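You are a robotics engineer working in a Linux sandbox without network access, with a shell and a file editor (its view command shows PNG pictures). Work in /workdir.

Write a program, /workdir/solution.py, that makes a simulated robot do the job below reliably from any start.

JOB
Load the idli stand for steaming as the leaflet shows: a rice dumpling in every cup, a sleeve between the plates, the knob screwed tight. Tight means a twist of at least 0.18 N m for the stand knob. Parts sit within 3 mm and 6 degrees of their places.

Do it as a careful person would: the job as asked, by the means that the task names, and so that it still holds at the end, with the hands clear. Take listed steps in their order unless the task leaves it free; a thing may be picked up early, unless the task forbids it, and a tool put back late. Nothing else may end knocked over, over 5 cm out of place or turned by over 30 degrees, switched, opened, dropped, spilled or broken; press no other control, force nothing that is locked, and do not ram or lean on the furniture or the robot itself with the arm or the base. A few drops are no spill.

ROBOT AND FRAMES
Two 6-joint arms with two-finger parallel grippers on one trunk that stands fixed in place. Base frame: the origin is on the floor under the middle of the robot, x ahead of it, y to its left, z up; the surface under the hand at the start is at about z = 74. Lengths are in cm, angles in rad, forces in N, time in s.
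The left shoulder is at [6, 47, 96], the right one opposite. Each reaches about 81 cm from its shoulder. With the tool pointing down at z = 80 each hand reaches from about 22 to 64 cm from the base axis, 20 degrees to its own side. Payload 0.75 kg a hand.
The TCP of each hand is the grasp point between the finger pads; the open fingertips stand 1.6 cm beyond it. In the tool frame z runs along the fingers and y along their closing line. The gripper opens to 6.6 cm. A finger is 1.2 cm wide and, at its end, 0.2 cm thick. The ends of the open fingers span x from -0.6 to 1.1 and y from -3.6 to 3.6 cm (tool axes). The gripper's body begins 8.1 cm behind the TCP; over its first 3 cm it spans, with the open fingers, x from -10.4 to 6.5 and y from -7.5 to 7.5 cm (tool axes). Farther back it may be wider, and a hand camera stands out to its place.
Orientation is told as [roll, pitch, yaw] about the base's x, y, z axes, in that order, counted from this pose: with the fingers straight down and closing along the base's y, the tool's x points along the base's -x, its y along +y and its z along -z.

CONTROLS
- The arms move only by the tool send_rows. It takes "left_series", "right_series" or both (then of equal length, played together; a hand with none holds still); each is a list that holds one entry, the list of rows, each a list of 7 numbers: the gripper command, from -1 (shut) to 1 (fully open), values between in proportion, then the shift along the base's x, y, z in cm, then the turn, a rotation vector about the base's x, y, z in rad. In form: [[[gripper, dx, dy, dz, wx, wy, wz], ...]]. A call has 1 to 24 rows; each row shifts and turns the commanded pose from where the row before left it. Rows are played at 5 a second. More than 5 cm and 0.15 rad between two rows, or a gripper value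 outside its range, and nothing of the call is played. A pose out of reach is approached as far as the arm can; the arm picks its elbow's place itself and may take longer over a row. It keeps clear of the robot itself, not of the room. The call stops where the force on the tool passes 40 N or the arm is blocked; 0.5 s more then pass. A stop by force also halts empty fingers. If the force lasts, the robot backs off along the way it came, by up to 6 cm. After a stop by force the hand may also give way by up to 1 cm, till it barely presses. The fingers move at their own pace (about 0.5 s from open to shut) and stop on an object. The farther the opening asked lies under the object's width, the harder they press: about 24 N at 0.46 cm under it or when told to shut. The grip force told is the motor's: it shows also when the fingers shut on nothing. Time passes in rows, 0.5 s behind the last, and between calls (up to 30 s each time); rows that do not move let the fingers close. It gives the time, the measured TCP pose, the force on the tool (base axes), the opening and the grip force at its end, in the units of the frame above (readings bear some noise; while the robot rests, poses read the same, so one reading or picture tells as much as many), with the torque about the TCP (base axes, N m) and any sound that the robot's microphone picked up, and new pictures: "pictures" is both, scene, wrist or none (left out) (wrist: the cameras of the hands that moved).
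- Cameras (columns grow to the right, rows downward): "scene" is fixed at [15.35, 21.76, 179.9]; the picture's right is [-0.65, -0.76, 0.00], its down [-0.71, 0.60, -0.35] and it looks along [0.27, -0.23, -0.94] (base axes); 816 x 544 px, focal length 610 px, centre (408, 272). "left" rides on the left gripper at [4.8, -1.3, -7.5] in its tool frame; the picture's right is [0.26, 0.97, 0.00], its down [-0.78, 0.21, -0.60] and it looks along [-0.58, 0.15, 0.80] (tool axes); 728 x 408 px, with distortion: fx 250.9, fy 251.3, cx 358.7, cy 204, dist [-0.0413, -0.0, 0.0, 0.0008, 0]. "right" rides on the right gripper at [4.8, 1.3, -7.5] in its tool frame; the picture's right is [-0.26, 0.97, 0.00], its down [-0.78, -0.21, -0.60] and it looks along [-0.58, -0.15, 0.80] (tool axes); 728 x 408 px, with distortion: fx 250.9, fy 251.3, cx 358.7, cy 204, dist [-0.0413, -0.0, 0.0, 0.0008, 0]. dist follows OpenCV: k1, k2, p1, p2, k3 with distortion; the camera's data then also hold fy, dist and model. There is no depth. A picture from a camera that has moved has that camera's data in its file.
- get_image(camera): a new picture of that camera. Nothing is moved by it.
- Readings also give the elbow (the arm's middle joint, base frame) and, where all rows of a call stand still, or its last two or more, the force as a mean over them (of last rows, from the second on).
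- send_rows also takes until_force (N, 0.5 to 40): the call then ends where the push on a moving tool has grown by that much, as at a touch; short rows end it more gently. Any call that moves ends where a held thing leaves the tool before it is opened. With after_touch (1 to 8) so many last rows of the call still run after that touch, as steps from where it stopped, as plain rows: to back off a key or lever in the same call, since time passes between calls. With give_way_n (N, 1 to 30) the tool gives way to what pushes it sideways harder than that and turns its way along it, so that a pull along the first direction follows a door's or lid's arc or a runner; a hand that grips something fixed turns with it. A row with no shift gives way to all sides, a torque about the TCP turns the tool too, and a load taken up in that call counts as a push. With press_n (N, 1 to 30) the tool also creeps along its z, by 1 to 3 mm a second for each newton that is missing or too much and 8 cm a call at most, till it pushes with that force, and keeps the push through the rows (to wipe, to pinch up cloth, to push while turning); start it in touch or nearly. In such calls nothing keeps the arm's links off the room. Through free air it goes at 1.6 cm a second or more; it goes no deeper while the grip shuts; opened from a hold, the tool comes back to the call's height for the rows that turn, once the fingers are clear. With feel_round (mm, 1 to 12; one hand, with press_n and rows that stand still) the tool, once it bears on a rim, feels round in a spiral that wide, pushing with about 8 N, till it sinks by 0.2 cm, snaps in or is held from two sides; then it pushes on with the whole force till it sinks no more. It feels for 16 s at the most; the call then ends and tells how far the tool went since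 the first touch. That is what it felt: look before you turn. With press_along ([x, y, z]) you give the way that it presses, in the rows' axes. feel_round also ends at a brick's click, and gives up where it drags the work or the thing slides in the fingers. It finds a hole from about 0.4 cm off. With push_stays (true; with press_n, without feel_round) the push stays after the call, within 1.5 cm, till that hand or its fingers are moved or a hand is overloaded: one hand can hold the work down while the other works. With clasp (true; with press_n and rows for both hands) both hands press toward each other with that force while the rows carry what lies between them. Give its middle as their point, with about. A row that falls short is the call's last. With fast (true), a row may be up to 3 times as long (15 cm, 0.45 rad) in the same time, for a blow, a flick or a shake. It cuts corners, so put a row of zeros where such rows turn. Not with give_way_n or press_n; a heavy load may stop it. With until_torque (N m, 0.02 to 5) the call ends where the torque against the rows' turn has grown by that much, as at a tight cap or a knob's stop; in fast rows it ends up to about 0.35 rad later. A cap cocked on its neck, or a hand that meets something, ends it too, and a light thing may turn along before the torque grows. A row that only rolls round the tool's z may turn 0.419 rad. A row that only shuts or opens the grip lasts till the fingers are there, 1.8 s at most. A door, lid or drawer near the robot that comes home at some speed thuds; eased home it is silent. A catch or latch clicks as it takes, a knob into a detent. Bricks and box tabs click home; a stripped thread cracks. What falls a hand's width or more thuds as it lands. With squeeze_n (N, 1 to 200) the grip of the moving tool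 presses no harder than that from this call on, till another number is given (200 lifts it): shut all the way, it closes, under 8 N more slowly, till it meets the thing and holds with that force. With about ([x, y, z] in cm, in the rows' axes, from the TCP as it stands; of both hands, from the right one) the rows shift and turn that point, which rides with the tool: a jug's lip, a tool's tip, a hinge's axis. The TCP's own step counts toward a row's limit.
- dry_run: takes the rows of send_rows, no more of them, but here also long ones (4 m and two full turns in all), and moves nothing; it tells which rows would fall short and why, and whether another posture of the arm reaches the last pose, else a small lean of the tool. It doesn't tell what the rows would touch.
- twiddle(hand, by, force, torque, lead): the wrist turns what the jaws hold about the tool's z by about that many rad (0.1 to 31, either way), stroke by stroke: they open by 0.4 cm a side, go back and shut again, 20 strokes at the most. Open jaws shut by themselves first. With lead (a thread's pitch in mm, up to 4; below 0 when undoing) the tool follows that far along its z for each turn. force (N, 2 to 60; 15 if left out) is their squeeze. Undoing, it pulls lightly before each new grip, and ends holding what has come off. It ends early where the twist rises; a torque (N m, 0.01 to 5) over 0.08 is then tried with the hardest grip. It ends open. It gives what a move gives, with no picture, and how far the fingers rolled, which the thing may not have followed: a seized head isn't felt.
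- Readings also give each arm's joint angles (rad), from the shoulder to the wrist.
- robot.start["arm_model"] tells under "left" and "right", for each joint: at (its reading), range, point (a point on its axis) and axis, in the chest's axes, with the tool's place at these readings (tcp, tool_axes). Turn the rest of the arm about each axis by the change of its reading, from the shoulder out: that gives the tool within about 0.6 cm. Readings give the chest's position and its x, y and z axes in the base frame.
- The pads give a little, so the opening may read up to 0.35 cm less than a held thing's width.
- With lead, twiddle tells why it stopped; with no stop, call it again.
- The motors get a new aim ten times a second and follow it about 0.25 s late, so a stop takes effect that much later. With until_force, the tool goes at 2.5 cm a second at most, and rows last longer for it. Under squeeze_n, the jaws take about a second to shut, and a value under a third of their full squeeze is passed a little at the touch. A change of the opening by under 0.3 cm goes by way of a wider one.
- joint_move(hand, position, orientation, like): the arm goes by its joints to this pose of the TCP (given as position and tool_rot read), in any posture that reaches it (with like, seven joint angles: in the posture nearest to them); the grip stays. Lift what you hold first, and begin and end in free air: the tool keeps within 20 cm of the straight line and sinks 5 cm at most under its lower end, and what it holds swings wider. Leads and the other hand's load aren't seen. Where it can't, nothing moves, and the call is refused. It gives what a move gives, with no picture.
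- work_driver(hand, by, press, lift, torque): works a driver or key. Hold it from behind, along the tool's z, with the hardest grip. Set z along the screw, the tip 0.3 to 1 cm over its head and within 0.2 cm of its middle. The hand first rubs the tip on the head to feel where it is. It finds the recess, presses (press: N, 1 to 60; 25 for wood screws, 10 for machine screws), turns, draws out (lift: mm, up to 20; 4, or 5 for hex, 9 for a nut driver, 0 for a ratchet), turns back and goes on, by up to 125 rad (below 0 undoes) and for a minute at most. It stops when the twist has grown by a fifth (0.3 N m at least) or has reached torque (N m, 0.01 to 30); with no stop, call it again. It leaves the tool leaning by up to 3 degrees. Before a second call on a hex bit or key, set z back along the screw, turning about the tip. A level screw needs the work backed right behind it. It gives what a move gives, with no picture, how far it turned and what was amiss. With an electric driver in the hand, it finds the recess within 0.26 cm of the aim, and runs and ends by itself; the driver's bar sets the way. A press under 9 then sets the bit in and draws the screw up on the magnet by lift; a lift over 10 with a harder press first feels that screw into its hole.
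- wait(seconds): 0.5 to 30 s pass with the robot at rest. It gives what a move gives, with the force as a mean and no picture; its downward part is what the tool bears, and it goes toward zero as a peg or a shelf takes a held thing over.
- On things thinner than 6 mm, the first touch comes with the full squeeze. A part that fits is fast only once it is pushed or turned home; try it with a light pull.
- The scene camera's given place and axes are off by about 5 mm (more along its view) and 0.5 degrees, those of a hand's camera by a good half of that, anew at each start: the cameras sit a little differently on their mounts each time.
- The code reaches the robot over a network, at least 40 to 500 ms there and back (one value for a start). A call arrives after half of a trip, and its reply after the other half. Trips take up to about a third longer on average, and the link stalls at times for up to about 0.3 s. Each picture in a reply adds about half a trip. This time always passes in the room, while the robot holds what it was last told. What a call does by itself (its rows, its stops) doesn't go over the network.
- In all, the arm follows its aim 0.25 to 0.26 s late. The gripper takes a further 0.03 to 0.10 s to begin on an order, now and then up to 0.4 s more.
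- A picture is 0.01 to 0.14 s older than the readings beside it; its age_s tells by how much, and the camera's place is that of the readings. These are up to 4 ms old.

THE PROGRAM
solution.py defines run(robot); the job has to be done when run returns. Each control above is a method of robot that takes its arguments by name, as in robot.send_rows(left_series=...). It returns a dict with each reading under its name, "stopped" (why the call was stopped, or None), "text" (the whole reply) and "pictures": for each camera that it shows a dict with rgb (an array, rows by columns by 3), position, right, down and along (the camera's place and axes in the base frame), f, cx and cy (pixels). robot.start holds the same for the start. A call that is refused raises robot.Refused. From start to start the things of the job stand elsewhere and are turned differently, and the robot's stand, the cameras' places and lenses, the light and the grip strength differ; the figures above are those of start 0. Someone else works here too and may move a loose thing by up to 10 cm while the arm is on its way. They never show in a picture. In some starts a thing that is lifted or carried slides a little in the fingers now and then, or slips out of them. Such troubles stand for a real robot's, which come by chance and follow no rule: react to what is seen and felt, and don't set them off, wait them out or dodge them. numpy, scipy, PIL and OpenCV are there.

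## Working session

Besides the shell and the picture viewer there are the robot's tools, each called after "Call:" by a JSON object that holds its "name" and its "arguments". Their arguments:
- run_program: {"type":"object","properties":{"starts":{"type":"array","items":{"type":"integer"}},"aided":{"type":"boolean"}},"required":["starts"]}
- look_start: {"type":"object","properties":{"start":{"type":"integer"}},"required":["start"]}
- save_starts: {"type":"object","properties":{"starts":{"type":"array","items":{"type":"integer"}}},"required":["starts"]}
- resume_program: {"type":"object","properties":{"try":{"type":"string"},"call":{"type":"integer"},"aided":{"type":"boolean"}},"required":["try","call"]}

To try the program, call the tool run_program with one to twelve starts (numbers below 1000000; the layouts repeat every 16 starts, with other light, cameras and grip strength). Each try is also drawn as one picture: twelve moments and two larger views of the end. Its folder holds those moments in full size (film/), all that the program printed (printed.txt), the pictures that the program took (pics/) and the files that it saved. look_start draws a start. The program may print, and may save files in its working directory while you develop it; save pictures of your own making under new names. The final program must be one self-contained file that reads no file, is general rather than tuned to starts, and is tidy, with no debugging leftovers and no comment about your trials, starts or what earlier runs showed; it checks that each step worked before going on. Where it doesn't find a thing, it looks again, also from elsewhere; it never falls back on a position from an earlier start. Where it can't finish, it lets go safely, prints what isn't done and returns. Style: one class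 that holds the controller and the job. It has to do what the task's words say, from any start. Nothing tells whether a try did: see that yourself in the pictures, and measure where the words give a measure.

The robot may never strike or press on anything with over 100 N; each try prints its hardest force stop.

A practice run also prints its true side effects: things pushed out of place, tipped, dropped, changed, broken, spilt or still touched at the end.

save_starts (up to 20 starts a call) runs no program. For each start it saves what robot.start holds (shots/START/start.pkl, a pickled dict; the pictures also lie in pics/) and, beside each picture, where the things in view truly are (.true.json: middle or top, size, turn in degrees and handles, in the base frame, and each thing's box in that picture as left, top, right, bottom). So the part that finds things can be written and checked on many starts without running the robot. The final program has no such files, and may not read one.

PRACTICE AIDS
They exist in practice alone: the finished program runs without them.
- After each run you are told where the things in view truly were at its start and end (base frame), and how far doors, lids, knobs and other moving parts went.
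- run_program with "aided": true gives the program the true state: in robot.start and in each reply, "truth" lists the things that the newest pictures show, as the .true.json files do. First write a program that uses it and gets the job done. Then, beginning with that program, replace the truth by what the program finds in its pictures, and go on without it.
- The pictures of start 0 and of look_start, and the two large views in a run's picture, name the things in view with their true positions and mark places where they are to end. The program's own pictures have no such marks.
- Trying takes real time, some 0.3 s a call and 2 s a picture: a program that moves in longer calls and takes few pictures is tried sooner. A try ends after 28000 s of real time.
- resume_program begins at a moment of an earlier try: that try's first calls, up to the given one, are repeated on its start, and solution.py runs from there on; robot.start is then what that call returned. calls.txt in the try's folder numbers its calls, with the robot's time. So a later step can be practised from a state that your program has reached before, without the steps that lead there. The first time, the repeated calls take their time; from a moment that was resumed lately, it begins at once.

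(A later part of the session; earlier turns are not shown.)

```bash
cd /workdir && wc -l src/*.py && cat src/a_base.py
```

```text
  373 src/a_base.py
  268 src/b_find.py
  237 src/c_arm.py
  235 src/d_ctl.py
  763 src/e_job.py
    4 src/z_run.py
 1880 total
"""Loads the idli stand as its leaflet shows: three plates, each filled with four dumplings,
the middle one staggered, a sleeve between each two, and the knob screwed tight on top.

Lengths are in cm and angles in rad. A part's place is the middle of its foot.
"""
import itertools
import math
from types import SimpleNamespace as Record

import cv2
import numpy as np
from scipy.ndimage import gaussian_filter1d, map_coordinates
from scipy.optimize import least_squares

deg = math.radians
TAU = 2 * math.pi
EYE, UP = np.eye(3), np.array([0.0, 0.0, 1.0])
DOWN, MIRROR = np.diag([-1.0, 1.0, -1.0]), np.diag([1.0, -1.0, 1.0])

# The table and the parts.
TABLE, BOARD = 74.0, 74.9
BASE_RADIUS, COLLAR_TOP, ROD_RADIUS, ROD_TOP = 6.2, 1.8, 0.4, 16.3
PLATE_RADIUS, BEAD, DECK, HUB_RADIUS, HUB_TOP, CUP_RADIUS, CUP_CIRCLE = 7.66, 0.2, 1.41, 1.09, 3.2, 2.53, 4.5
DUMPLING_RADIUS, DUMPLING_HALF, DUMPLING_MIDDLE, CUP_FLOOR = 1.88, 1.79, 1.58, 0.25
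SLEEVE_RADIUS, SLEEVE_TOP = 1.1, 1.8
KNOB_RADIUS, KNOB_STEM, KNOB_NECK, KNOB_TOP = 1.55, 1.0, 1.75, 3.0
THREAD, THREAD_RADIUS, PITCH = 1.3, 0.35, 0.125

# A dumpling's profile (radius, height over its middle) from the rim of its flat foot up,
# and the tilts in degrees at which it can come to rest.
DUMPLING_PROFILE = np.array([(0.92, -1.7), (1.58, -1.04), (1.83, -0.51), (1.91, 0), (1.84, 0.46),
                             (1.66, 0.87), (1.36, 1.25), (0.97, 1.54), (0.42, 1.75)])
DUMPLING_TILTS = (0, 45, 64, 82, 99, 113, 128, 143, 159, 180)

# The arms: link lengths, joint friction as a dead band, and sag under their own weight.
UPPER_ARM, FOREARM, HAND, ELBOW_BEND = math.hypot(30, 6), 30.0, 20.0, math.atan2(6, 30)
DEAD_BAND = np.array([2.3, 19.0, 8.5, 2.3, 3.3, 3.5]) * 1e-3
SAG = np.array([[0, 14, 0, 0, 0, 0], [0, 14, 6, 0, 0, 0], [0, 7, -4, 10, 15, 0]]).T * 1e-3
YIELD = np.array([0, 0.5, 0.5, 1.0, 1.0, 0]) * 1e-4
OPEN, HOVER, DROP, STROKE = 6.6, 4.5, 0.5, 2.7

# The wrist's torque (N m, its friction included) at which the knob begins to bear, and is tight.
SNUG, TIGHT = 0.12, 0.3

# After so many seconds with nothing more on the stand, the job is given up.
PATIENCE = 1000

# The stand is loaded where both arms reach it well.
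SITE = np.array([31.0, -2.0, TABLE])

# The table and the robot's platform, as wide posts (x, y, radius, top, rounding).
FURNITURE = [(0, 0, 200, TABLE, 0), (-1e4, 0, 1e4 + 19.5, 82.5, 0)]


# ---------------------------------------------------------------- geometry

def vec(*values):
    return np.array(values, float)


def norm(v):
    return float(np.linalg.norm(v))


def wrap(angle, period=TAU):
    return (angle + period / 2) % period - period / 2


def rot(vector):
    return cv2.Rodrigues(np.array(vector, float))[0]


def rotvec(R):
    axis = vec(R[2, 1] - R[1, 2], R[0, 2] - R[2, 0], R[1, 0] - R[0, 1]) / 2
    sine = norm(axis)
    return axis if sine < 1e-9 else axis * math.atan2(sine, (np.trace(R) - 1) / 2) / sine


def ry(angle):
    c, s = math.cos(angle), math.sin(angle)
    return np.array([[c, 0, s], [0, 1, 0], [-s, 0, c]])


def rz(angle):
    c, s = math.cos(angle), math.sin(angle)
    return np.array([[c, -s, 0], [s, c, 0], [0, 0, 1]])


def bearing(v):
    return math.atan2(v[1], v[0])


def heading(angle):
    return vec(math.cos(angle), math.sin(angle), 0)


def apart(a, b):
    """The level distance between two places."""
    return math.hypot(a[0] - b[0], a[1] - b[1])


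def attitude(yaw, tilt):
    """Tool axes with the fingers raised by tilt from straight down, toward the bearing yaw."""
    return rz(yaw) @ ry(-tilt) @ DOWN


# ---------------------------------------------------------------- kinematics

def links(q):
    """The frames of turret, upper arm, forearm and tool of a right arm."""
    turret = rz(q[0])
    fore = turret @ ry(q[1] + q[2])
    return turret, turret @ ry(q[1] + ELBOW_BEND), fore, fore @ rz(q[3]) @ ry(q[4]) @ rz(q[5])


def forward(arm, q):
    _, upper, fore, tool = links(q)
    p = UPPER_ARM * upper[:, 2] + FOREARM * fore[:, 2] + HAND * tool[:, 2]
    return arm.shoulder + arm.side @ p, arm.side @ tool @ arm.side


def inverse(arm, p, R):
    """The joint angles for a tool pose, elbow up; None where it is out of reach."""
    R = arm.side @ R @ arm.side
    wrist = arm.side @ (p - arm.shoulder) - HAND * R[:, 2]
    cosine = (wrist @ wrist - UPPER_ARM ** 2 - FOREARM ** 2) / (2 * UPPER_ARM * FOREARM)
    if abs(cosine) > 1:
        return None
    elbow = math.acos(cosine)
    lift = (math.atan2(math.hypot(wrist[0], wrist[1]), wrist[2])
            - math.atan2(FOREARM * math.sin(elbow), UPPER_ARM + FOREARM * cosine))
    W = (rz(bearing(wrist)) @ ry(lift + elbow)).T @ R
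    return vec(bearing(wrist), lift - ELBOW_BEND, elbow + ELBOW_BEND, math.atan2(W[1, 2], W[0, 2]),
               math.acos(np.clip(W[2, 2], -1, 1)), math.atan2(W[2, 1], -W[2, 0]))


def levers(q):
    """For each joint, the torque arm of a unit weight at the end of each unit link."""
    turret, upper, fore, tool = links(q)
    axes = np.array([UP, turret[:, 1], turret[:, 1], fore[:, 2], fore @ rz(q[3])[:, 1], tool[:, 2]])
    table = np.zeros((6, 3))
    for column, (link, joints) in enumerate(((upper[:, 2], 2), (fore[:, 2], 3), (tool[:, 2], 6))):
        table[:joints, column] = axes[:joints, 0] * link[1] - axes[:joints, 1] * link[0]
    return table


# ---------------------------------------------------------------- outlines of the parts
# An outline takes the camera's place in the part's frame; it gives edge points and tangents.

def ring(radius, z, count, at=(0, 0), middle=0.0, span=TAU):
    a = middle + span * ((np.arange(count) + 0.5) / count - 0.5)
    return (np.c_[at[0] + radius * np.cos(a), at[1] + radius * np.sin(a), np.full(count, z)],
            np.c_[-np.sin(a), np.cos(a), np.zeros(count)])


def spread(radius, eye):
    """Half the angle over which an upright cylinder's side is seen."""
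    return math.acos(min(1.0, radius / max(math.hypot(eye[0], eye[1]), 1e-6)))


def flanks(radius, low, high, count, eye):
    z = np.linspace(low, high, count)[:, None] * UP
    return (np.vstack([radius * heading(bearing(eye) + s * spread(radius, eye)) + z for s in (1, -1)]),
            np.tile(UP, (2 * count, 1)))


def cylinder(radius, low, high, eye, whole_face=False):
    """A cylinder's silhouette, with all of the edge of the end that faces the camera if asked."""
    near = 2 * spread(radius, eye)
    pieces = [flanks(radius, low + 0.2, high - 0.2, int(3.5 * (high - low)) * (near > 0), eye)]
    for z, facing in ((low, eye[2] < low), (high, eye[2] > high)):
        middle, span = (bearing(-eye), TAU - near * (not whole_face)) if facing else (bearing(eye), near)
        pieces.append(ring(radius, z, int(4.7 * radius * span), middle=middle, span=span))
    return join(*pieces)


def clear_of(outline, radius, low, high, eye):
    """The part of an outline whose lines of sight miss a cylinder."""
    sights = outline[0] - eye
    sights /= np.linalg.norm(sights, axis=1, keepdims=True)
    line = outline[0] + np.linspace(-4, 4, 60)[:, None, None] * sights
    inside = (np.hypot(line[..., 0], line[..., 1]) < radius) & (line[..., 2] > low) & (line[..., 2] < high)
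    return tuple(array[~inside.any(0)] for array in outline)


def join(*pieces):
    return np.vstack([p[0] for p in pieces]), np.vstack([p[1] for p in pieces])


def cup_places():
    return [CUP_CIRCLE * heading(k * TAU / 4) for k in range(4)]


def rim_outline(eye):
    """The outer edge of a plate's rolled rim."""
    points, tangents = ring(PLATE_RADIUS - BEAD, DECK - 0.04, 96)
    out = np.cross(tangents, points - eye)
    out *= np.sign((out * points)[:, :2].sum(1, keepdims=True)) / np.linalg.norm(out, axis=1, keepdims=True)
    return points + BEAD * out, tangents


def plate_outline(eye):
    inner_rim = [ring(PLATE_RADIUS - BEAD + 0.02, DECK, 64)] if norm(eye) < 16 else []
    return join(rim_outline(eye), *inner_rim, ring(HUB_RADIUS - 0.04, HUB_TOP, 24),
                *[ring(CUP_RADIUS, DECK, 28, cup) for cup in cup_places()])


def dumpling_outline(eye):
    size = vec(DUMPLING_RADIUS, DUMPLING_RADIUS, DUMPLING_HALF)
    e = (eye - DUMPLING_MIDDLE * UP) / size
    far = max(norm(e), 1.01)
    e = e / norm(e)
    u = np.cross(e, vec(0.31, 0.53, 0.11))
    u /= norm(u)
    v = np.cross(e, u)
    t = np.arange(40)[:, None] * TAU / 40
    edge = e / far + math.sqrt(1 - far ** -2) * (u * np.cos(t) + v * np.sin(t))
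    return edge * size + DUMPLING_MIDDLE * UP, (v * np.cos(t) - u * np.sin(t)) * size


def sleeve_outline(eye):
    return cylinder(SLEEVE_RADIUS, 0, SLEEVE_TOP, eye, whole_face=True)


def knob_outline(eye):
    head, stem = (KNOB_RADIUS, KNOB_NECK, KNOB_TOP, eye), (KNOB_STEM, 0, KNOB_NECK, eye)
    return join(clear_of(cylinder(*head), *stem), clear_of(cylinder(*stem), *head))


def stand_outline(eye):
    return join(ring(BASE_RADIUS, 0.4, 72), flanks(ROD_RADIUS, COLLAR_TOP + 0.5, ROD_TOP - 0.3, 20, eye))


def finger_outline(eye):
    """The inner, end and outer edges of both open fingers, in the tool's frame."""
    corners = np.array([(-1.785, 0.45, -3.0), (-0.145, 0, 1.505), (0.85, 0.03, 1.595), (1.425, 1.535, -1.5)])
    fingers = [(corners + [0, OPEN / 2, 0]) * [1, s, 1] for s in (1, -1)]
    return join(*[(np.linspace(a, b, count + 2)[1:-1], np.tile((b - a) / norm(b - a), (count, 1)))
                  for finger in fingers for a, b, count in zip(finger, finger[1:], (14, 6, 12))])


# ---------------------------------------------------------------- pictures

def camera_axes(picture):
    u, _, vt = np.linalg.svd(np.array([picture["right"], picture["down"], picture["along"]], float))
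    return u @ vt


def make_view(picture, position, axes):
    """A picture with its camera (axes as rows), prepared for finding edges."""
    lab = cv2.cvtColor(picture["rgb"].astype(np.float32) / 255, cv2.COLOR_RGB2Lab)
    return Record(position=position, axes=axes, tensors={},
                  focal=vec(picture["f"], picture.get("fy", picture["f"])),
                  centre=vec(picture["cx"], picture["cy"]) - 0.5,
                  lens=np.array(picture.get("dist", np.zeros(5)), float),
                  lab=cv2.GaussianBlur(lab * np.float32([1, 1.6, 1.6]), (0, 0), 0.6),
                  hidden=np.zeros(lab.shape[:2], np.uint8))


def project(view, points):
    local = (points - view.position) @ view.axes.T
    x = local[..., :2] / np.maximum(local[..., 2:], 1e-3)
    r2, k = np.minimum((x * x).sum(-1, keepdims=True), 5.0), view.lens
    bent = x * (1 + r2 * (k[0] + r2 * (k[1] + r2 * k[4])))
    bent += 2 * x * (x[..., :1] * k[3] + x[..., 1:] * k[2]) + r2 * k[[3, 2]]
    return bent * view.focal + view.centre


def hide(view, bodies, margin=3):
    """The view without the pixels that these convex bodies (sets of points) cover."""
    hidden = view.hidden.copy()
    for body in bodies:
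        body = body[(body - view.position) @ view.axes[2] > 0.5]
        if len(body) > 2:
            hull = cv2.convexHull(project(view, body).clip(-3000, 3000).round().astype(np.int32))
            cv2.fillConvexPoly(hidden, hull, 1)
            cv2.polylines(hidden, [hull], True, 1, 2 * margin)
    return Record(**{**vars(view), "hidden": hidden})


def visible(view, pixels):
    rows, columns = view.hidden.shape
    u = np.clip(pixels[..., 0], 0, columns - 1).astype(int)
    v = np.clip(pixels[..., 1], 0, rows - 1).astype(int)
    return (u > 1) & (u < columns - 2) & (v > 1) & (v < rows - 2) & (view.hidden[v, u] == 0)


def sample(image, pixels):
    pixels = pixels.astype(np.float32)
    return cv2.remap(image, pixels[..., 0], pixels[..., 1], cv2.INTER_LINEAR, borderMode=cv2.BORDER_REPLICATE)


def trace(view, outline, place, axes):
    """An outline's points (from the part's place), their pixels, and its normals in the picture."""
    points, tangents = outline(axes.T @ (view.position - place))
    points = points @ axes.T
    pixels = project(view, place + points)
    along = project(view, place + points + 0.01 * tangents @ axes.T) - pixels
    along /= np.linalg.norm(along, axis=1, keepdims=True) + 1e-12
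    return points, pixels, along[:, ::-1] * [1, -1]


def edge_score(view, pixels, normals, blur):
    """From 0 to 1: how well each row of pixels lies on edges that run across the normals."""
    if blur not in view.tensors:
        smooth = cv2.GaussianBlur(view.lab, (0, 0), blur)
        gx, gy = (cv2.Sobel(smooth, -1, dx, 1 - dx, scale=blur / 8) for dx in (1, 0))
        view.tensors[blur] = np.dstack([(gx * gx).sum(2), (gx * gy).sum(2), (gy * gy).sum(2)])
    t, (nx, ny) = sample(view.tensors[blur], pixels), normals.T
    across = np.maximum(nx * nx * t[..., 0] + 2 * nx * ny * t[..., 1] + ny * ny * t[..., 2], 0)
    along = np.maximum(t[..., 0] + t[..., 2] - across, 0)
    strength, seen = np.maximum(np.sqrt(across) - 1.5 * np.sqrt(along), 0), visible(view, pixels)
    return (seen * strength / (strength + 1.5)).sum(-1) / np.maximum(seen.sum(-1), 0.6 * len(normals))


def scan(view, outline, place, axes, reach, height=0.0):
    """Scores a grid of places around a guess; gives the places, their scores and the grid's step."""
    points, _, normals = trace(view, outline, place, axes)
    scale = view.focal[0] / norm(place - view.position)
    step = max(2 / scale, reach / 16)
    level, upright = (np.arange(-round(r / step), round(r / step) + 1) * step for r in (reach, height))
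    places = place + np.stack(np.meshgrid(level, level, upright), -1).reshape(-1, 3)
    blur, skip = round(np.clip(1.4 * step * scale, 2, 8)) / 2, max(1, len(points) // 90)
    return places, edge_score(view, project(view, places[:, None] + points[::skip]), normals[::skip], blur), step


def peaks(places, scores, spacing, count):
    found = []
    while len(found) < count and scores.max() > 0:
        best = int(np.argmax(scores))
        found.append(places[best])
        scores = np.where(np.linalg.norm(places - places[best], axis=1) < spacing, 0, scores)
    return found


def nearest_edges(view, pixels, normals, width):
    """Each pixel's offset along its normal to the best edge within width, and that edge's weight."""
    steps = np.arange(-width - 1, width + 1.01, 0.5)
    line, along = pixels[:, None] + steps[:, None] * normals[:, None], normals[:, None, ::-1] * [-1, 1]
    profile = sum(sample(view.lab, line + k * along) for k in (-1, 0, 1)) / 3
    slope, steps = np.linalg.norm(profile[:, 2:] - profile[:, :-2], axis=2), steps[2:-2]
    is_peak = (slope[:, 1:-1] >= slope[:, :-2]) & (slope[:, 1:-1] >= slope[:, 2:])
    best = np.argmax(np.sqrt(slope[:, 1:-1]) * is_peak * np.exp(-0.5 * (steps / width) ** 2), 1)
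    row = np.arange(len(best))
    a, b, c = (slope[row, best + k] for k in range(3))
    offset = steps[best] + 0.25 * np.clip((a - c) / np.minimum(a - 2 * b + c, -1e-6), -1, 1)
    return offset, visible(view, pixels) * is_peak[row, best] * b * b / (b * b + 4)


def fit(view, outline, place, axes, doubt, widths=(5, 3, 2, 2), start=None, slack=0.0):
    """Fits an outline to the picture's edges. doubt: how far off the guess may be, in three
    shifts and three turns. slack: how far the true edges may stray from the outline.
    The result's quality is the share of the visible outline that lies on edges."""
    slack *= view.focal[0] / norm(place - view.position)
    doubt = np.maximum(np.array(doubt, float), 1e-6)
    change = np.zeros(6) if start is None else np.r_[start - place, 0, 0, 0]
    for width in widths:
        at = place + change[:3]
        points, pixels, normals = trace(view, outline, at, rot(change[3:]) @ axes)
        offset, weight = nearest_edges(view, pixels, normals, width + slack)
        motions = list(EYE) + [np.cross(axis, points) for axis in EYE]
        J = np.stack([((project(view, at + points + 1e-3 * m) - pixels) * normals).sum(1)
                      for m in motions], 1) * 1e3 * doubt
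        step = np.zeros(6)
        for _ in range(5):
            w = weight / (1 + ((offset - J @ step) / (0.3 * width + slack)) ** 2) ** 2
            H = J.T @ (J * w[:, None]) + np.eye(6)
            step = np.linalg.solve(H, J.T @ (w * offset) - change / doubt)
        change = change + step * doubt
    seen = visible(view, pixels)
    return Record(place=place + change[:3], axes=rot(change[3:]) @ axes, seen=seen.mean(),
                  quality=(weight * (np.abs(offset - J @ step) < 0.9 + slack)).sum() / max(seen.sum(), 0.3 * len(seen)),
                  cov=np.linalg.inv(H) * np.outer(doubt, doubt))
```

```bash
cd /workdir && cat dev/dbg.py && cat mk.sh && cat dev/e6.py && cat dev/r1.py && cat dev/mock.py
```

```text
import pickle, traceback, time, os, zlib, base64
np.set_printoptions(precision=2,suppress=True,linewidth=200)
import builtins
def print(*a,**k):
    with open('log.txt','a') as f: builtins.print(*a,file=f,**k)
    if a and str(a[0]).startswith(('Trouble','END','Not done','Done')): builtins.print('#%d'%SPY[0].n,*a,**k)
class Spy:
    def __init__(s,robot,n=0): s.r=robot; s.start=robot.start; s.Refused=robot.Refused; s.truth=robot.start.get('truth'); s.n=n; s.t=0; s.last=robot.start; s.tt={}
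    def __getattr__(s,name):
        def f(**k):
            if s.t>CAP[0]: raise TimeoutError('cap')
            o=getattr(s.r,name)(**k); s.n+=1; s.t=o.get('time',s.t)
            if 'left_position' in o: s.last=o
            if 'truth' in o: s.truth=o['truth']
            extra=[l for l in o['text'].split('\n') if not l.startswith(('time','left_','right_','chest','taken','left joints allow','right joints allow','truth','stops so far'))]
            if o.get('stopped') or extra: print('  #%d %s'%(s.n,name),o.get('stopped'),extra)
            for t in s.truth or []:
                c=t['centre']
                if t['name'] in('idli plate','idli stand') and apart(c,SITE)<2.5 and c[2]<87.6:
                    key=(t['name'],round(c[2])); old=s.tt.get(key)
                    if old and (abs(wrap(t['yaw']-old[2],360))>=2 or apart(c,old)>=0.2): print('   SHIFT #%d'%s.n,key,old,'->',(*c[:2],t['yaw']),[f.name for f in traceback.extract_stack() if f.name not in('f','send','call','play','follow','move','run')][-3:]); old=None
                    if not old: s.tt[key]=(*c[:2],t['yaw'])
            P=[t for t in s.truth or [] if t['name']=='idli plate' and apart(t['centre'],SITE)<4 and 87<t['centre'][2]<87.8]
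            for t in P and s.truth or []:
                if 'dumpl' in t['name'] and abs(t['centre'][2]-87.7)<.25 and apart(t['centre'],P[0]['centre'])<5.3:
                    rel=rz(-deg(P[0]['yaw']-45))@(vec(*t['centre'])-P[0]['centre']); k=round(bearing(rel)/(TAU/4))%4; e=(rel-4.5*heading(k*TAU/4))[:2]; old=s.tt.get(('d',k))
                    if old is None or norm(e-old)>.15:
                        s.tt['d',k]=e
                        if old is not None: print('   DMOVE #%d'%s.n,k,old,'->',e,[f.name for f in traceback.extract_stack() if f.name not in('f','send','call','play','follow','move','run')][-3:])
            if o.get('stopped') and 'left the tool' in o['stopped']: print('   SLIP',s.t,o['left_position'],o['right_position'])
            if TRACE[0] and name!='get_image':
                a,w=TRACE[0]; print('      #%d t=%.1f'%(s.n,s.t),o[a+'_position'],'w',o[a+'_grip_width'],o[a+'_finger_force'],'F',o[a+'_ft_force'],[(*t['centre'],t['yaw'],t['tilt']) for t in s.truth or [] if any(x in t['name'] for x in w) and apart(t['centre'],o[a+'_position'])<7])
            return o
        return f
CAP=[1350]; TRACE=[None]; SPY=[None]; VIEWS={}; FITS=[]; VERBOSE=[True]
def tr(job,name,near=None): return [(*t['centre'],t['yaw'],t['tilt']) for t in job.robot.truth or [] if name in t['name'] and (near is None or apart(t['centre'],near)<9)]
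_mv=make_view
def make_view(picture,position,axes):
    v=_mv(picture,position,axes); v.n=SPY[0].n if SPY[0] else 0
    VIEWS[v.n]=(dict({k:picture[k] for k in picture if k!='rgb'},png=cv2.imencode('.png',picture['rgb'])[1]),position,axes); return v
def _log(view,name,guess,f,extra=()):
    FITS.append((view.n,name,guess,f and (f.place,f.axes,f.quality,f.seen),np.packbits(view.hidden),extra))
    if VERBOSE[0]: print('    #%d %s'%(view.n,name),guess,f and ('d',(f.place-guess).round(2).tolist(),'q %.2f seen %.2f'%(f.quality,f.seen),np.degrees(rotvec(f.axes)).round(1).tolist()))
_loc=locate
def locate(view,part,guess,*a,**k):
    f=_loc(view,part,guess,*a,**k); _log(view,part.name,guess.copy(),f,(a,k)); return f
_rod=locate_rod
def locate_rod(view,foot,low):
    f=_rod(view,foot,low)
    if f: f.axes,f.seen=EYE,0
    _log(view,'rod',foot+ROD_TOP*UP,f,low); return f
def _wrap(name,show):
    g=getattr(IdliLoader,name)
    def f(self,*a,**k):
        r=g(self,*a,**k)
        if VERBOSE[0]: show(self,r,*a,**k)
        return r
    setattr(IdliLoader,name,f)
def _mvshow(s,r,arm,p,R,**k):
    if k.get('speed',8)<=5 and VERBOSE[0]>1: print('    #%d move'%s.robot.n,arm.name[0],p,'err',arm.p-p,np.degrees(rotvec(arm.R@R.T)).round(1),'F',s.robot.last[arm.name+'_ft_force'],'w',arm.width)
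_wrap('move',_mvshow)
def _off(s,arm):
    st=tr(s,'idli stand'); return [vec(*t[:2])-st[0][:2] for t in tr(s,arm.held.part.name,SITE) if t[2]>90 and st and t[2]<97 and (arm.held.part is not PLATE or t[2]>91)]
_pd=IdliLoader.push_down
def push_down(s,arm,R,top,depths):
    c=s.carry; log=[]
    def carry(arm,place,R,**k):
        c(arm,place,R,**k); log.append('%.1f:%s%s'%(place[2]-top[2],(in_hand(arm).place-place).round(2),_off(s,arm) if len(log)<2 else ''))
    s.carry=carry
    try: r=_pd(s,arm,R,top,depths)
    finally: del s.carry; print('   PUSH #%d'%s.robot.n,arm.held and arm.held.part.name,*log)
    print('   PUSHED',r); return r
IdliLoader.push_down=push_down
_wrap('roll',lambda s,r,arm,a,**k:print('   roll #%d %.2f'%(s.robot.n,arm.q[5]),arm.p,'M',s.robot.last['right_torque'][2],'F',s.robot.last['right_ft_force'],r,tr(s,'knob'),tr(s,'idli stand')))
_wrap('take',lambda s,r,arm,t,R:print('   took t=%.1f'%s.robot.t,t.part.name,t.place,'yaw %.0f tilt %.0f'%(np.degrees(bearing(R[:,2])),np.degrees(math.acos(-R[2,2]))),'w',arm.width,tr(s,t.part.name,t.place)))
_wrap('search',lambda s,r,spot,fallen=0:print('   searched #%d t=%.0f'%(s.robot.n,s.robot.t),spot,fallen,[(t.part.name,t.place,t.axes[:,2]) for t in s.loose if t.part in (SLEEVE,KNOB) or s.on_plate(t)],'missing',[s.missing(p) for p in PARTS.values()]))
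_wrap('set_aside',lambda s,r,arm:print('   set aside #%d'%s.robot.n,s.loose[-1].part.name,s.loose[-1].place,tr(s,s.loose[-1].part.name,s.loose[-1].place)))
PARTS={p.name:p for p in (STAND,PLATE,DUMPLING,SLEEVE,KNOB)}
def _enc(t): return t and dict(vars(t),part=t.part.name)
def _dec(t): return t and Record(**dict(t,part=PARTS[t['part']]))
def state(x):
    return pickle.dumps(dict(n=x.robot.n,arms=[dict(vars(a),held=_enc(a.held)) for a in x.arms],scene_error=x.scene_error,tight=x.tight,settled=x.settled,touch_ups=x.touch_ups,ready=x.ready,**{k:[_enc(t) for t in getattr(x,k)] for k in ('loose','stack','misses','lost')}))
def restore(robot,blob):
    d=pickle.loads(blob); x=object.__new__(IdliLoader); x.robot=SPY[0]=Spy(robot,d['n']); x.scene_error=d['scene_error']; x.tight=d.get('tight',False); x.settled=d.get('settled',0); x.touch_ups=d.get('touch_ups',0); x.ready=d.get('ready',True); x.clock=robot.start['time']; x.last_places={}
    x.arms=x.left,x.right=tuple(Record(**{'snags':0,**a,'held':_dec(a['held'])}) for a in d['arms'])
    for k in ('loose','stack','misses','lost'): setattr(x,k,[_dec(t) for t in d.get(k,[])])
    return x
def mark(x,label):
    print('== #%d t=%.0f %s'%(x.robot.n,x.robot.t,label)); open('state_%d.pkl'%x.robot.n,'wb').write(state(x))
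def dump(): pickle.dump((VIEWS,FITS),open('fits.pkl','wb'))

def tall(x): return [(t['name'].split()[-1][:5],*t['centre'],t['yaw'],t['tilt']) for t in x.robot.truth or [] if apart(t['centre'],SITE)<9]
def _step(name):
    g=getattr(IdliLoader,name)
    def f(self):
        mark(self,name)
        try: g(self)
        finally: print('T',tall(self))
    f.__name__=name; setattr(IdliLoader,name,f)
for _n in 'bring_stand add_plate add_dumpling centre_dumpling turn_plate add_sleeve add_knob tighten recover'.split():
    if hasattr(IdliLoader,_n): _step(_n)
#!/bin/bash
# usage: mk.sh experiment.py [state.pkl]
cd /workdir
cat src/[a-y]_*.py dev/dbg.py > solution.py
if [ -n "$2" ]; then python3 -c "import base64,sys;print('BLOB=base64.b64decode(%r)'%base64.b64encode(open('$2','rb').read()))" >> solution.py; fi
cat $1 >> solution.py
python3 -c "import solution"
def run(robot):
    r=SPY[0]=Spy(robot); x=IdliLoader(r); L,R=x.arms; VERBOSE[0]=1; CAP[0]=2200
    try:
        x.work()
        mark(x,'end')
    except Exception as e: print('END',[f.name for f in traceback.extract_tb(e.__traceback__)],repr(e))
    dump()
import sys; sys.path.insert(0,'/workdir/dev')
from show import *
def restore(f):
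    d=pickle.load(open(f,'rb')); x=object.__new__(IdliLoader); dec=lambda t:t and Record(**dict(t,part=PARTS[t['part']]))
    x.arms=x.left,x.right=tuple(Record(**dict(a,held=dec(a['held']))) for a in d['arms']); x.scene_error=d['scene_error']; x.settled=d['settled']; x.touch_ups=d['touch_ups']; x.tight=d['tight']
    for k in ('loose','stack','misses','lost'): setattr(x,k,[dec(t) for t in d.get(k,[])])
    return x
if __name__=='__main__':
    x=restore('runs/026_start37/state_434.pkl')
    s=[t for t in x.loose if t.part is SLEEVE][0]; print(s.place,x.right.shoulder,x.right.limits,x.right.error[:6])
    for arm in x.arms:
      for tilt in (48,51,54,57,60,63):
        R=attitude(bearing(s.place-arm.shoulder),deg(tilt)); p=grasp_point(s,R); q=inverse(arm,p,R)
        print(arm.name,tilt,None if q is None else q-arm.error[:6],x.ease(arm,s,R), None if q is None else gap_to_posts(arm_balls(arm,q-arm.error[:6],4.2),x.posts(but=s)))
    import json
    for f in sorted(glob.glob('shots/*/pics/*scene*.true.json'))[:16]:
        T=json.load(open(f)); T=T if isinstance(T,list) else T.get('things',T)
        print(f.split('/')[1],[(t['name'][-4:],t['centre'][:2],round(apart(t['centre'],x.right.shoulder))) for t in T if 'sleeve' in t['name'] or 'knob' in t['name']])
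# planning check with an ideal arm and ideal eyes
import sys; sys.path.insert(0,'/workdir/dev')
import u2; from u2 import *
import traceback
def world(s):
    st=pickle.load(open(f'/workdir/shots/{s}/start.pkl','rb')); T={}
    for c in ('scene','left','right'):
        for t in json.load(open(f'/workdir/shots/{s}/pics/000_{c}.true.json'))['things']: T[tuple(t['centre'])]=t
    W=[]
    for t in T.values():
        for p in (STAND,PLATE,DUMPLING,SLEEVE,KNOB):
            if p.name in t['name'].split()[-1]: W.append(make_thing(p,(*t['centre'][:2],t['foot_top_z'][0]),rz(deg(t['yaw']-45))))
    sl=[t.place for t in W if t.part is SLEEVE]; ds=[t.place for t in W if t.part is DUMPLING]
    y0=max(d[1] for d in ds)
    for x in (56.8,50.3,43.7):
        for k in range(4):
            p=vec(x,y0-1-6.4*k,BOARD)
            if sum(t.part is DUMPLING for t in W)<12 and all(apart(p,t.place)>4.8 for t in W): W.append(make_thing(DUMPLING,p))
    if not any(t.part is KNOB for t in W): W.append(make_thing(KNOB,(65,min(p[1] for p in sl)-6.5,BOARD)))
    return st,W
def test(s,verbose=False):
    st,W=world(s); u2.measure_mount=lambda v:(np.zeros(3),.1)
    x=IdliLoader(Record(start=st,Refused=KeyError)); info=Record(gap=9,len=0,where='')
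    def play(arm,path,speed,**k):
        info.len+=len(timed(arm,path,speed))/5+.7
        if speed>10:
            g=x.gaps(arm,path).min()
            if g<info.gap: info.gap,info.where=g,info.step
        set_joints(arm,path[-1]); arm.command=arm.q; return True
    def grip(arm,o,**k): arm.opening=o; arm.width=o if o else info.part.width-.08
    take=x.take
    def take2(arm,t,R):
        info.part=t.part; e=x.ease(arm,t,R)
        if e<.8 or verbose: print('   ease',info.step,t.part.name,t.place,round(e,2),'yaw %.0f tilt %.0f'%(np.degrees(bearing(R[:,2])),np.degrees(math.acos(-R[2,2]))))
        take(arm,t,R)
    def lower(arm,place,R,first=1): x.move(arm,place-R@arm.held.offset,R)
    trav=x.travel
    def travel(arm,p,R):
        try: trav(arm,p,R)
        except RuntimeError:
            g=joints_for(arm,p,R); o=x.other(arm); print('   travel',arm.p,arm.q,'->',p,'yaw %.0f tilt %.0f'%(np.degrees(bearing(R[:,2])),np.degrees(math.acos(-R[2,2]))),g,inverse(arm,p,R),g is not None and (x.gaps(arm,[arm.q,g]),gap_to_posts(arm_balls(arm,g),x.posts())),'other',o.p); raise
    x.travel=travel
    x.play,x.grip,x.take,x.lower=play,grip,take2,lower
    x.look=lambda arm:Record(position=camera_pose(arm,arm.q,arm.error)[0]); u2.hide=lambda v,b:v
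    info.await_plate=False
    u2.locate=lambda view,part,guess,reach,height=0,lean=0,axes=None,lenient=0:None if part is PLATE and reach==2 and height==.6 and not info.await_plate else (reach==2 and setattr(info,'await_plate',False)) or Record(part=part,place=guess.copy(),axes=axes if axes is not None else info.axes(guess,part),quality=1)
    def axes(g,part):
        n=[t for t in W if t.part is part and apart(t.place,g)<1]
        return n[0].axes if n else info.last
    info.axes=axes; rel=x.release
    def release(arm,*a): info.last=in_hand(arm).axes if arm.held else info.last; rel(arm,*a)
    x.release=release; info.last=EYE
    u2.locate_rod=lambda v,f,l:Record(place=f+ROD_TOP*UP)
    x.close0=x.close_on
    def close_on(arm,t,R): info.part=t.part; x.close0(arm,t,R)
    x.close_on=close_on
    x.call=lambda *a,**k:dict(text='',stopped=None); x.send=lambda *a,**k:dict(text='',stopped=None)
    for a in x.arms: set_joints(a,joints_for(a,*x.rest_pose(a)))
    x.loose=list(W); t0=time.time(); x.sits=lambda v,part,place,rise:next((make_thing(part,place) for t in x.stack if t.part is part and apart(t.place,place)<.5 and abs(t.place[2]-place[2])<.9),None)
    def roll(arm,angle):
        set_joints(arm,np.r_[arm.q[:5],angle]); arm.command=arm.q; info.rolls+=1
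        return .4 if info.rolls>85 else 0
    info.rolls=0; x.roll=roll; x.jump=lambda *a:None; x.ready=True
    try:
        while x.next_step():
            info.step=x.next_step().__name__+str(len(x.stack))
            if 'add_plate' in info.step: info.await_plate=True
            x.next_step()()
    except Exception as e: print('  FAIL',info.step,[f.name for f in traceback.extract_tb(e.__traceback__)][1:],repr(e))
    print(s,'gap %.2f'%info.gap,info.where,'time %.0f cpu %.0f'%(info.len,time.time()-t0))
if __name__=='__main__':
    for s in eval(sys.argv[1]): test(s,len(sys.argv)>2)
```

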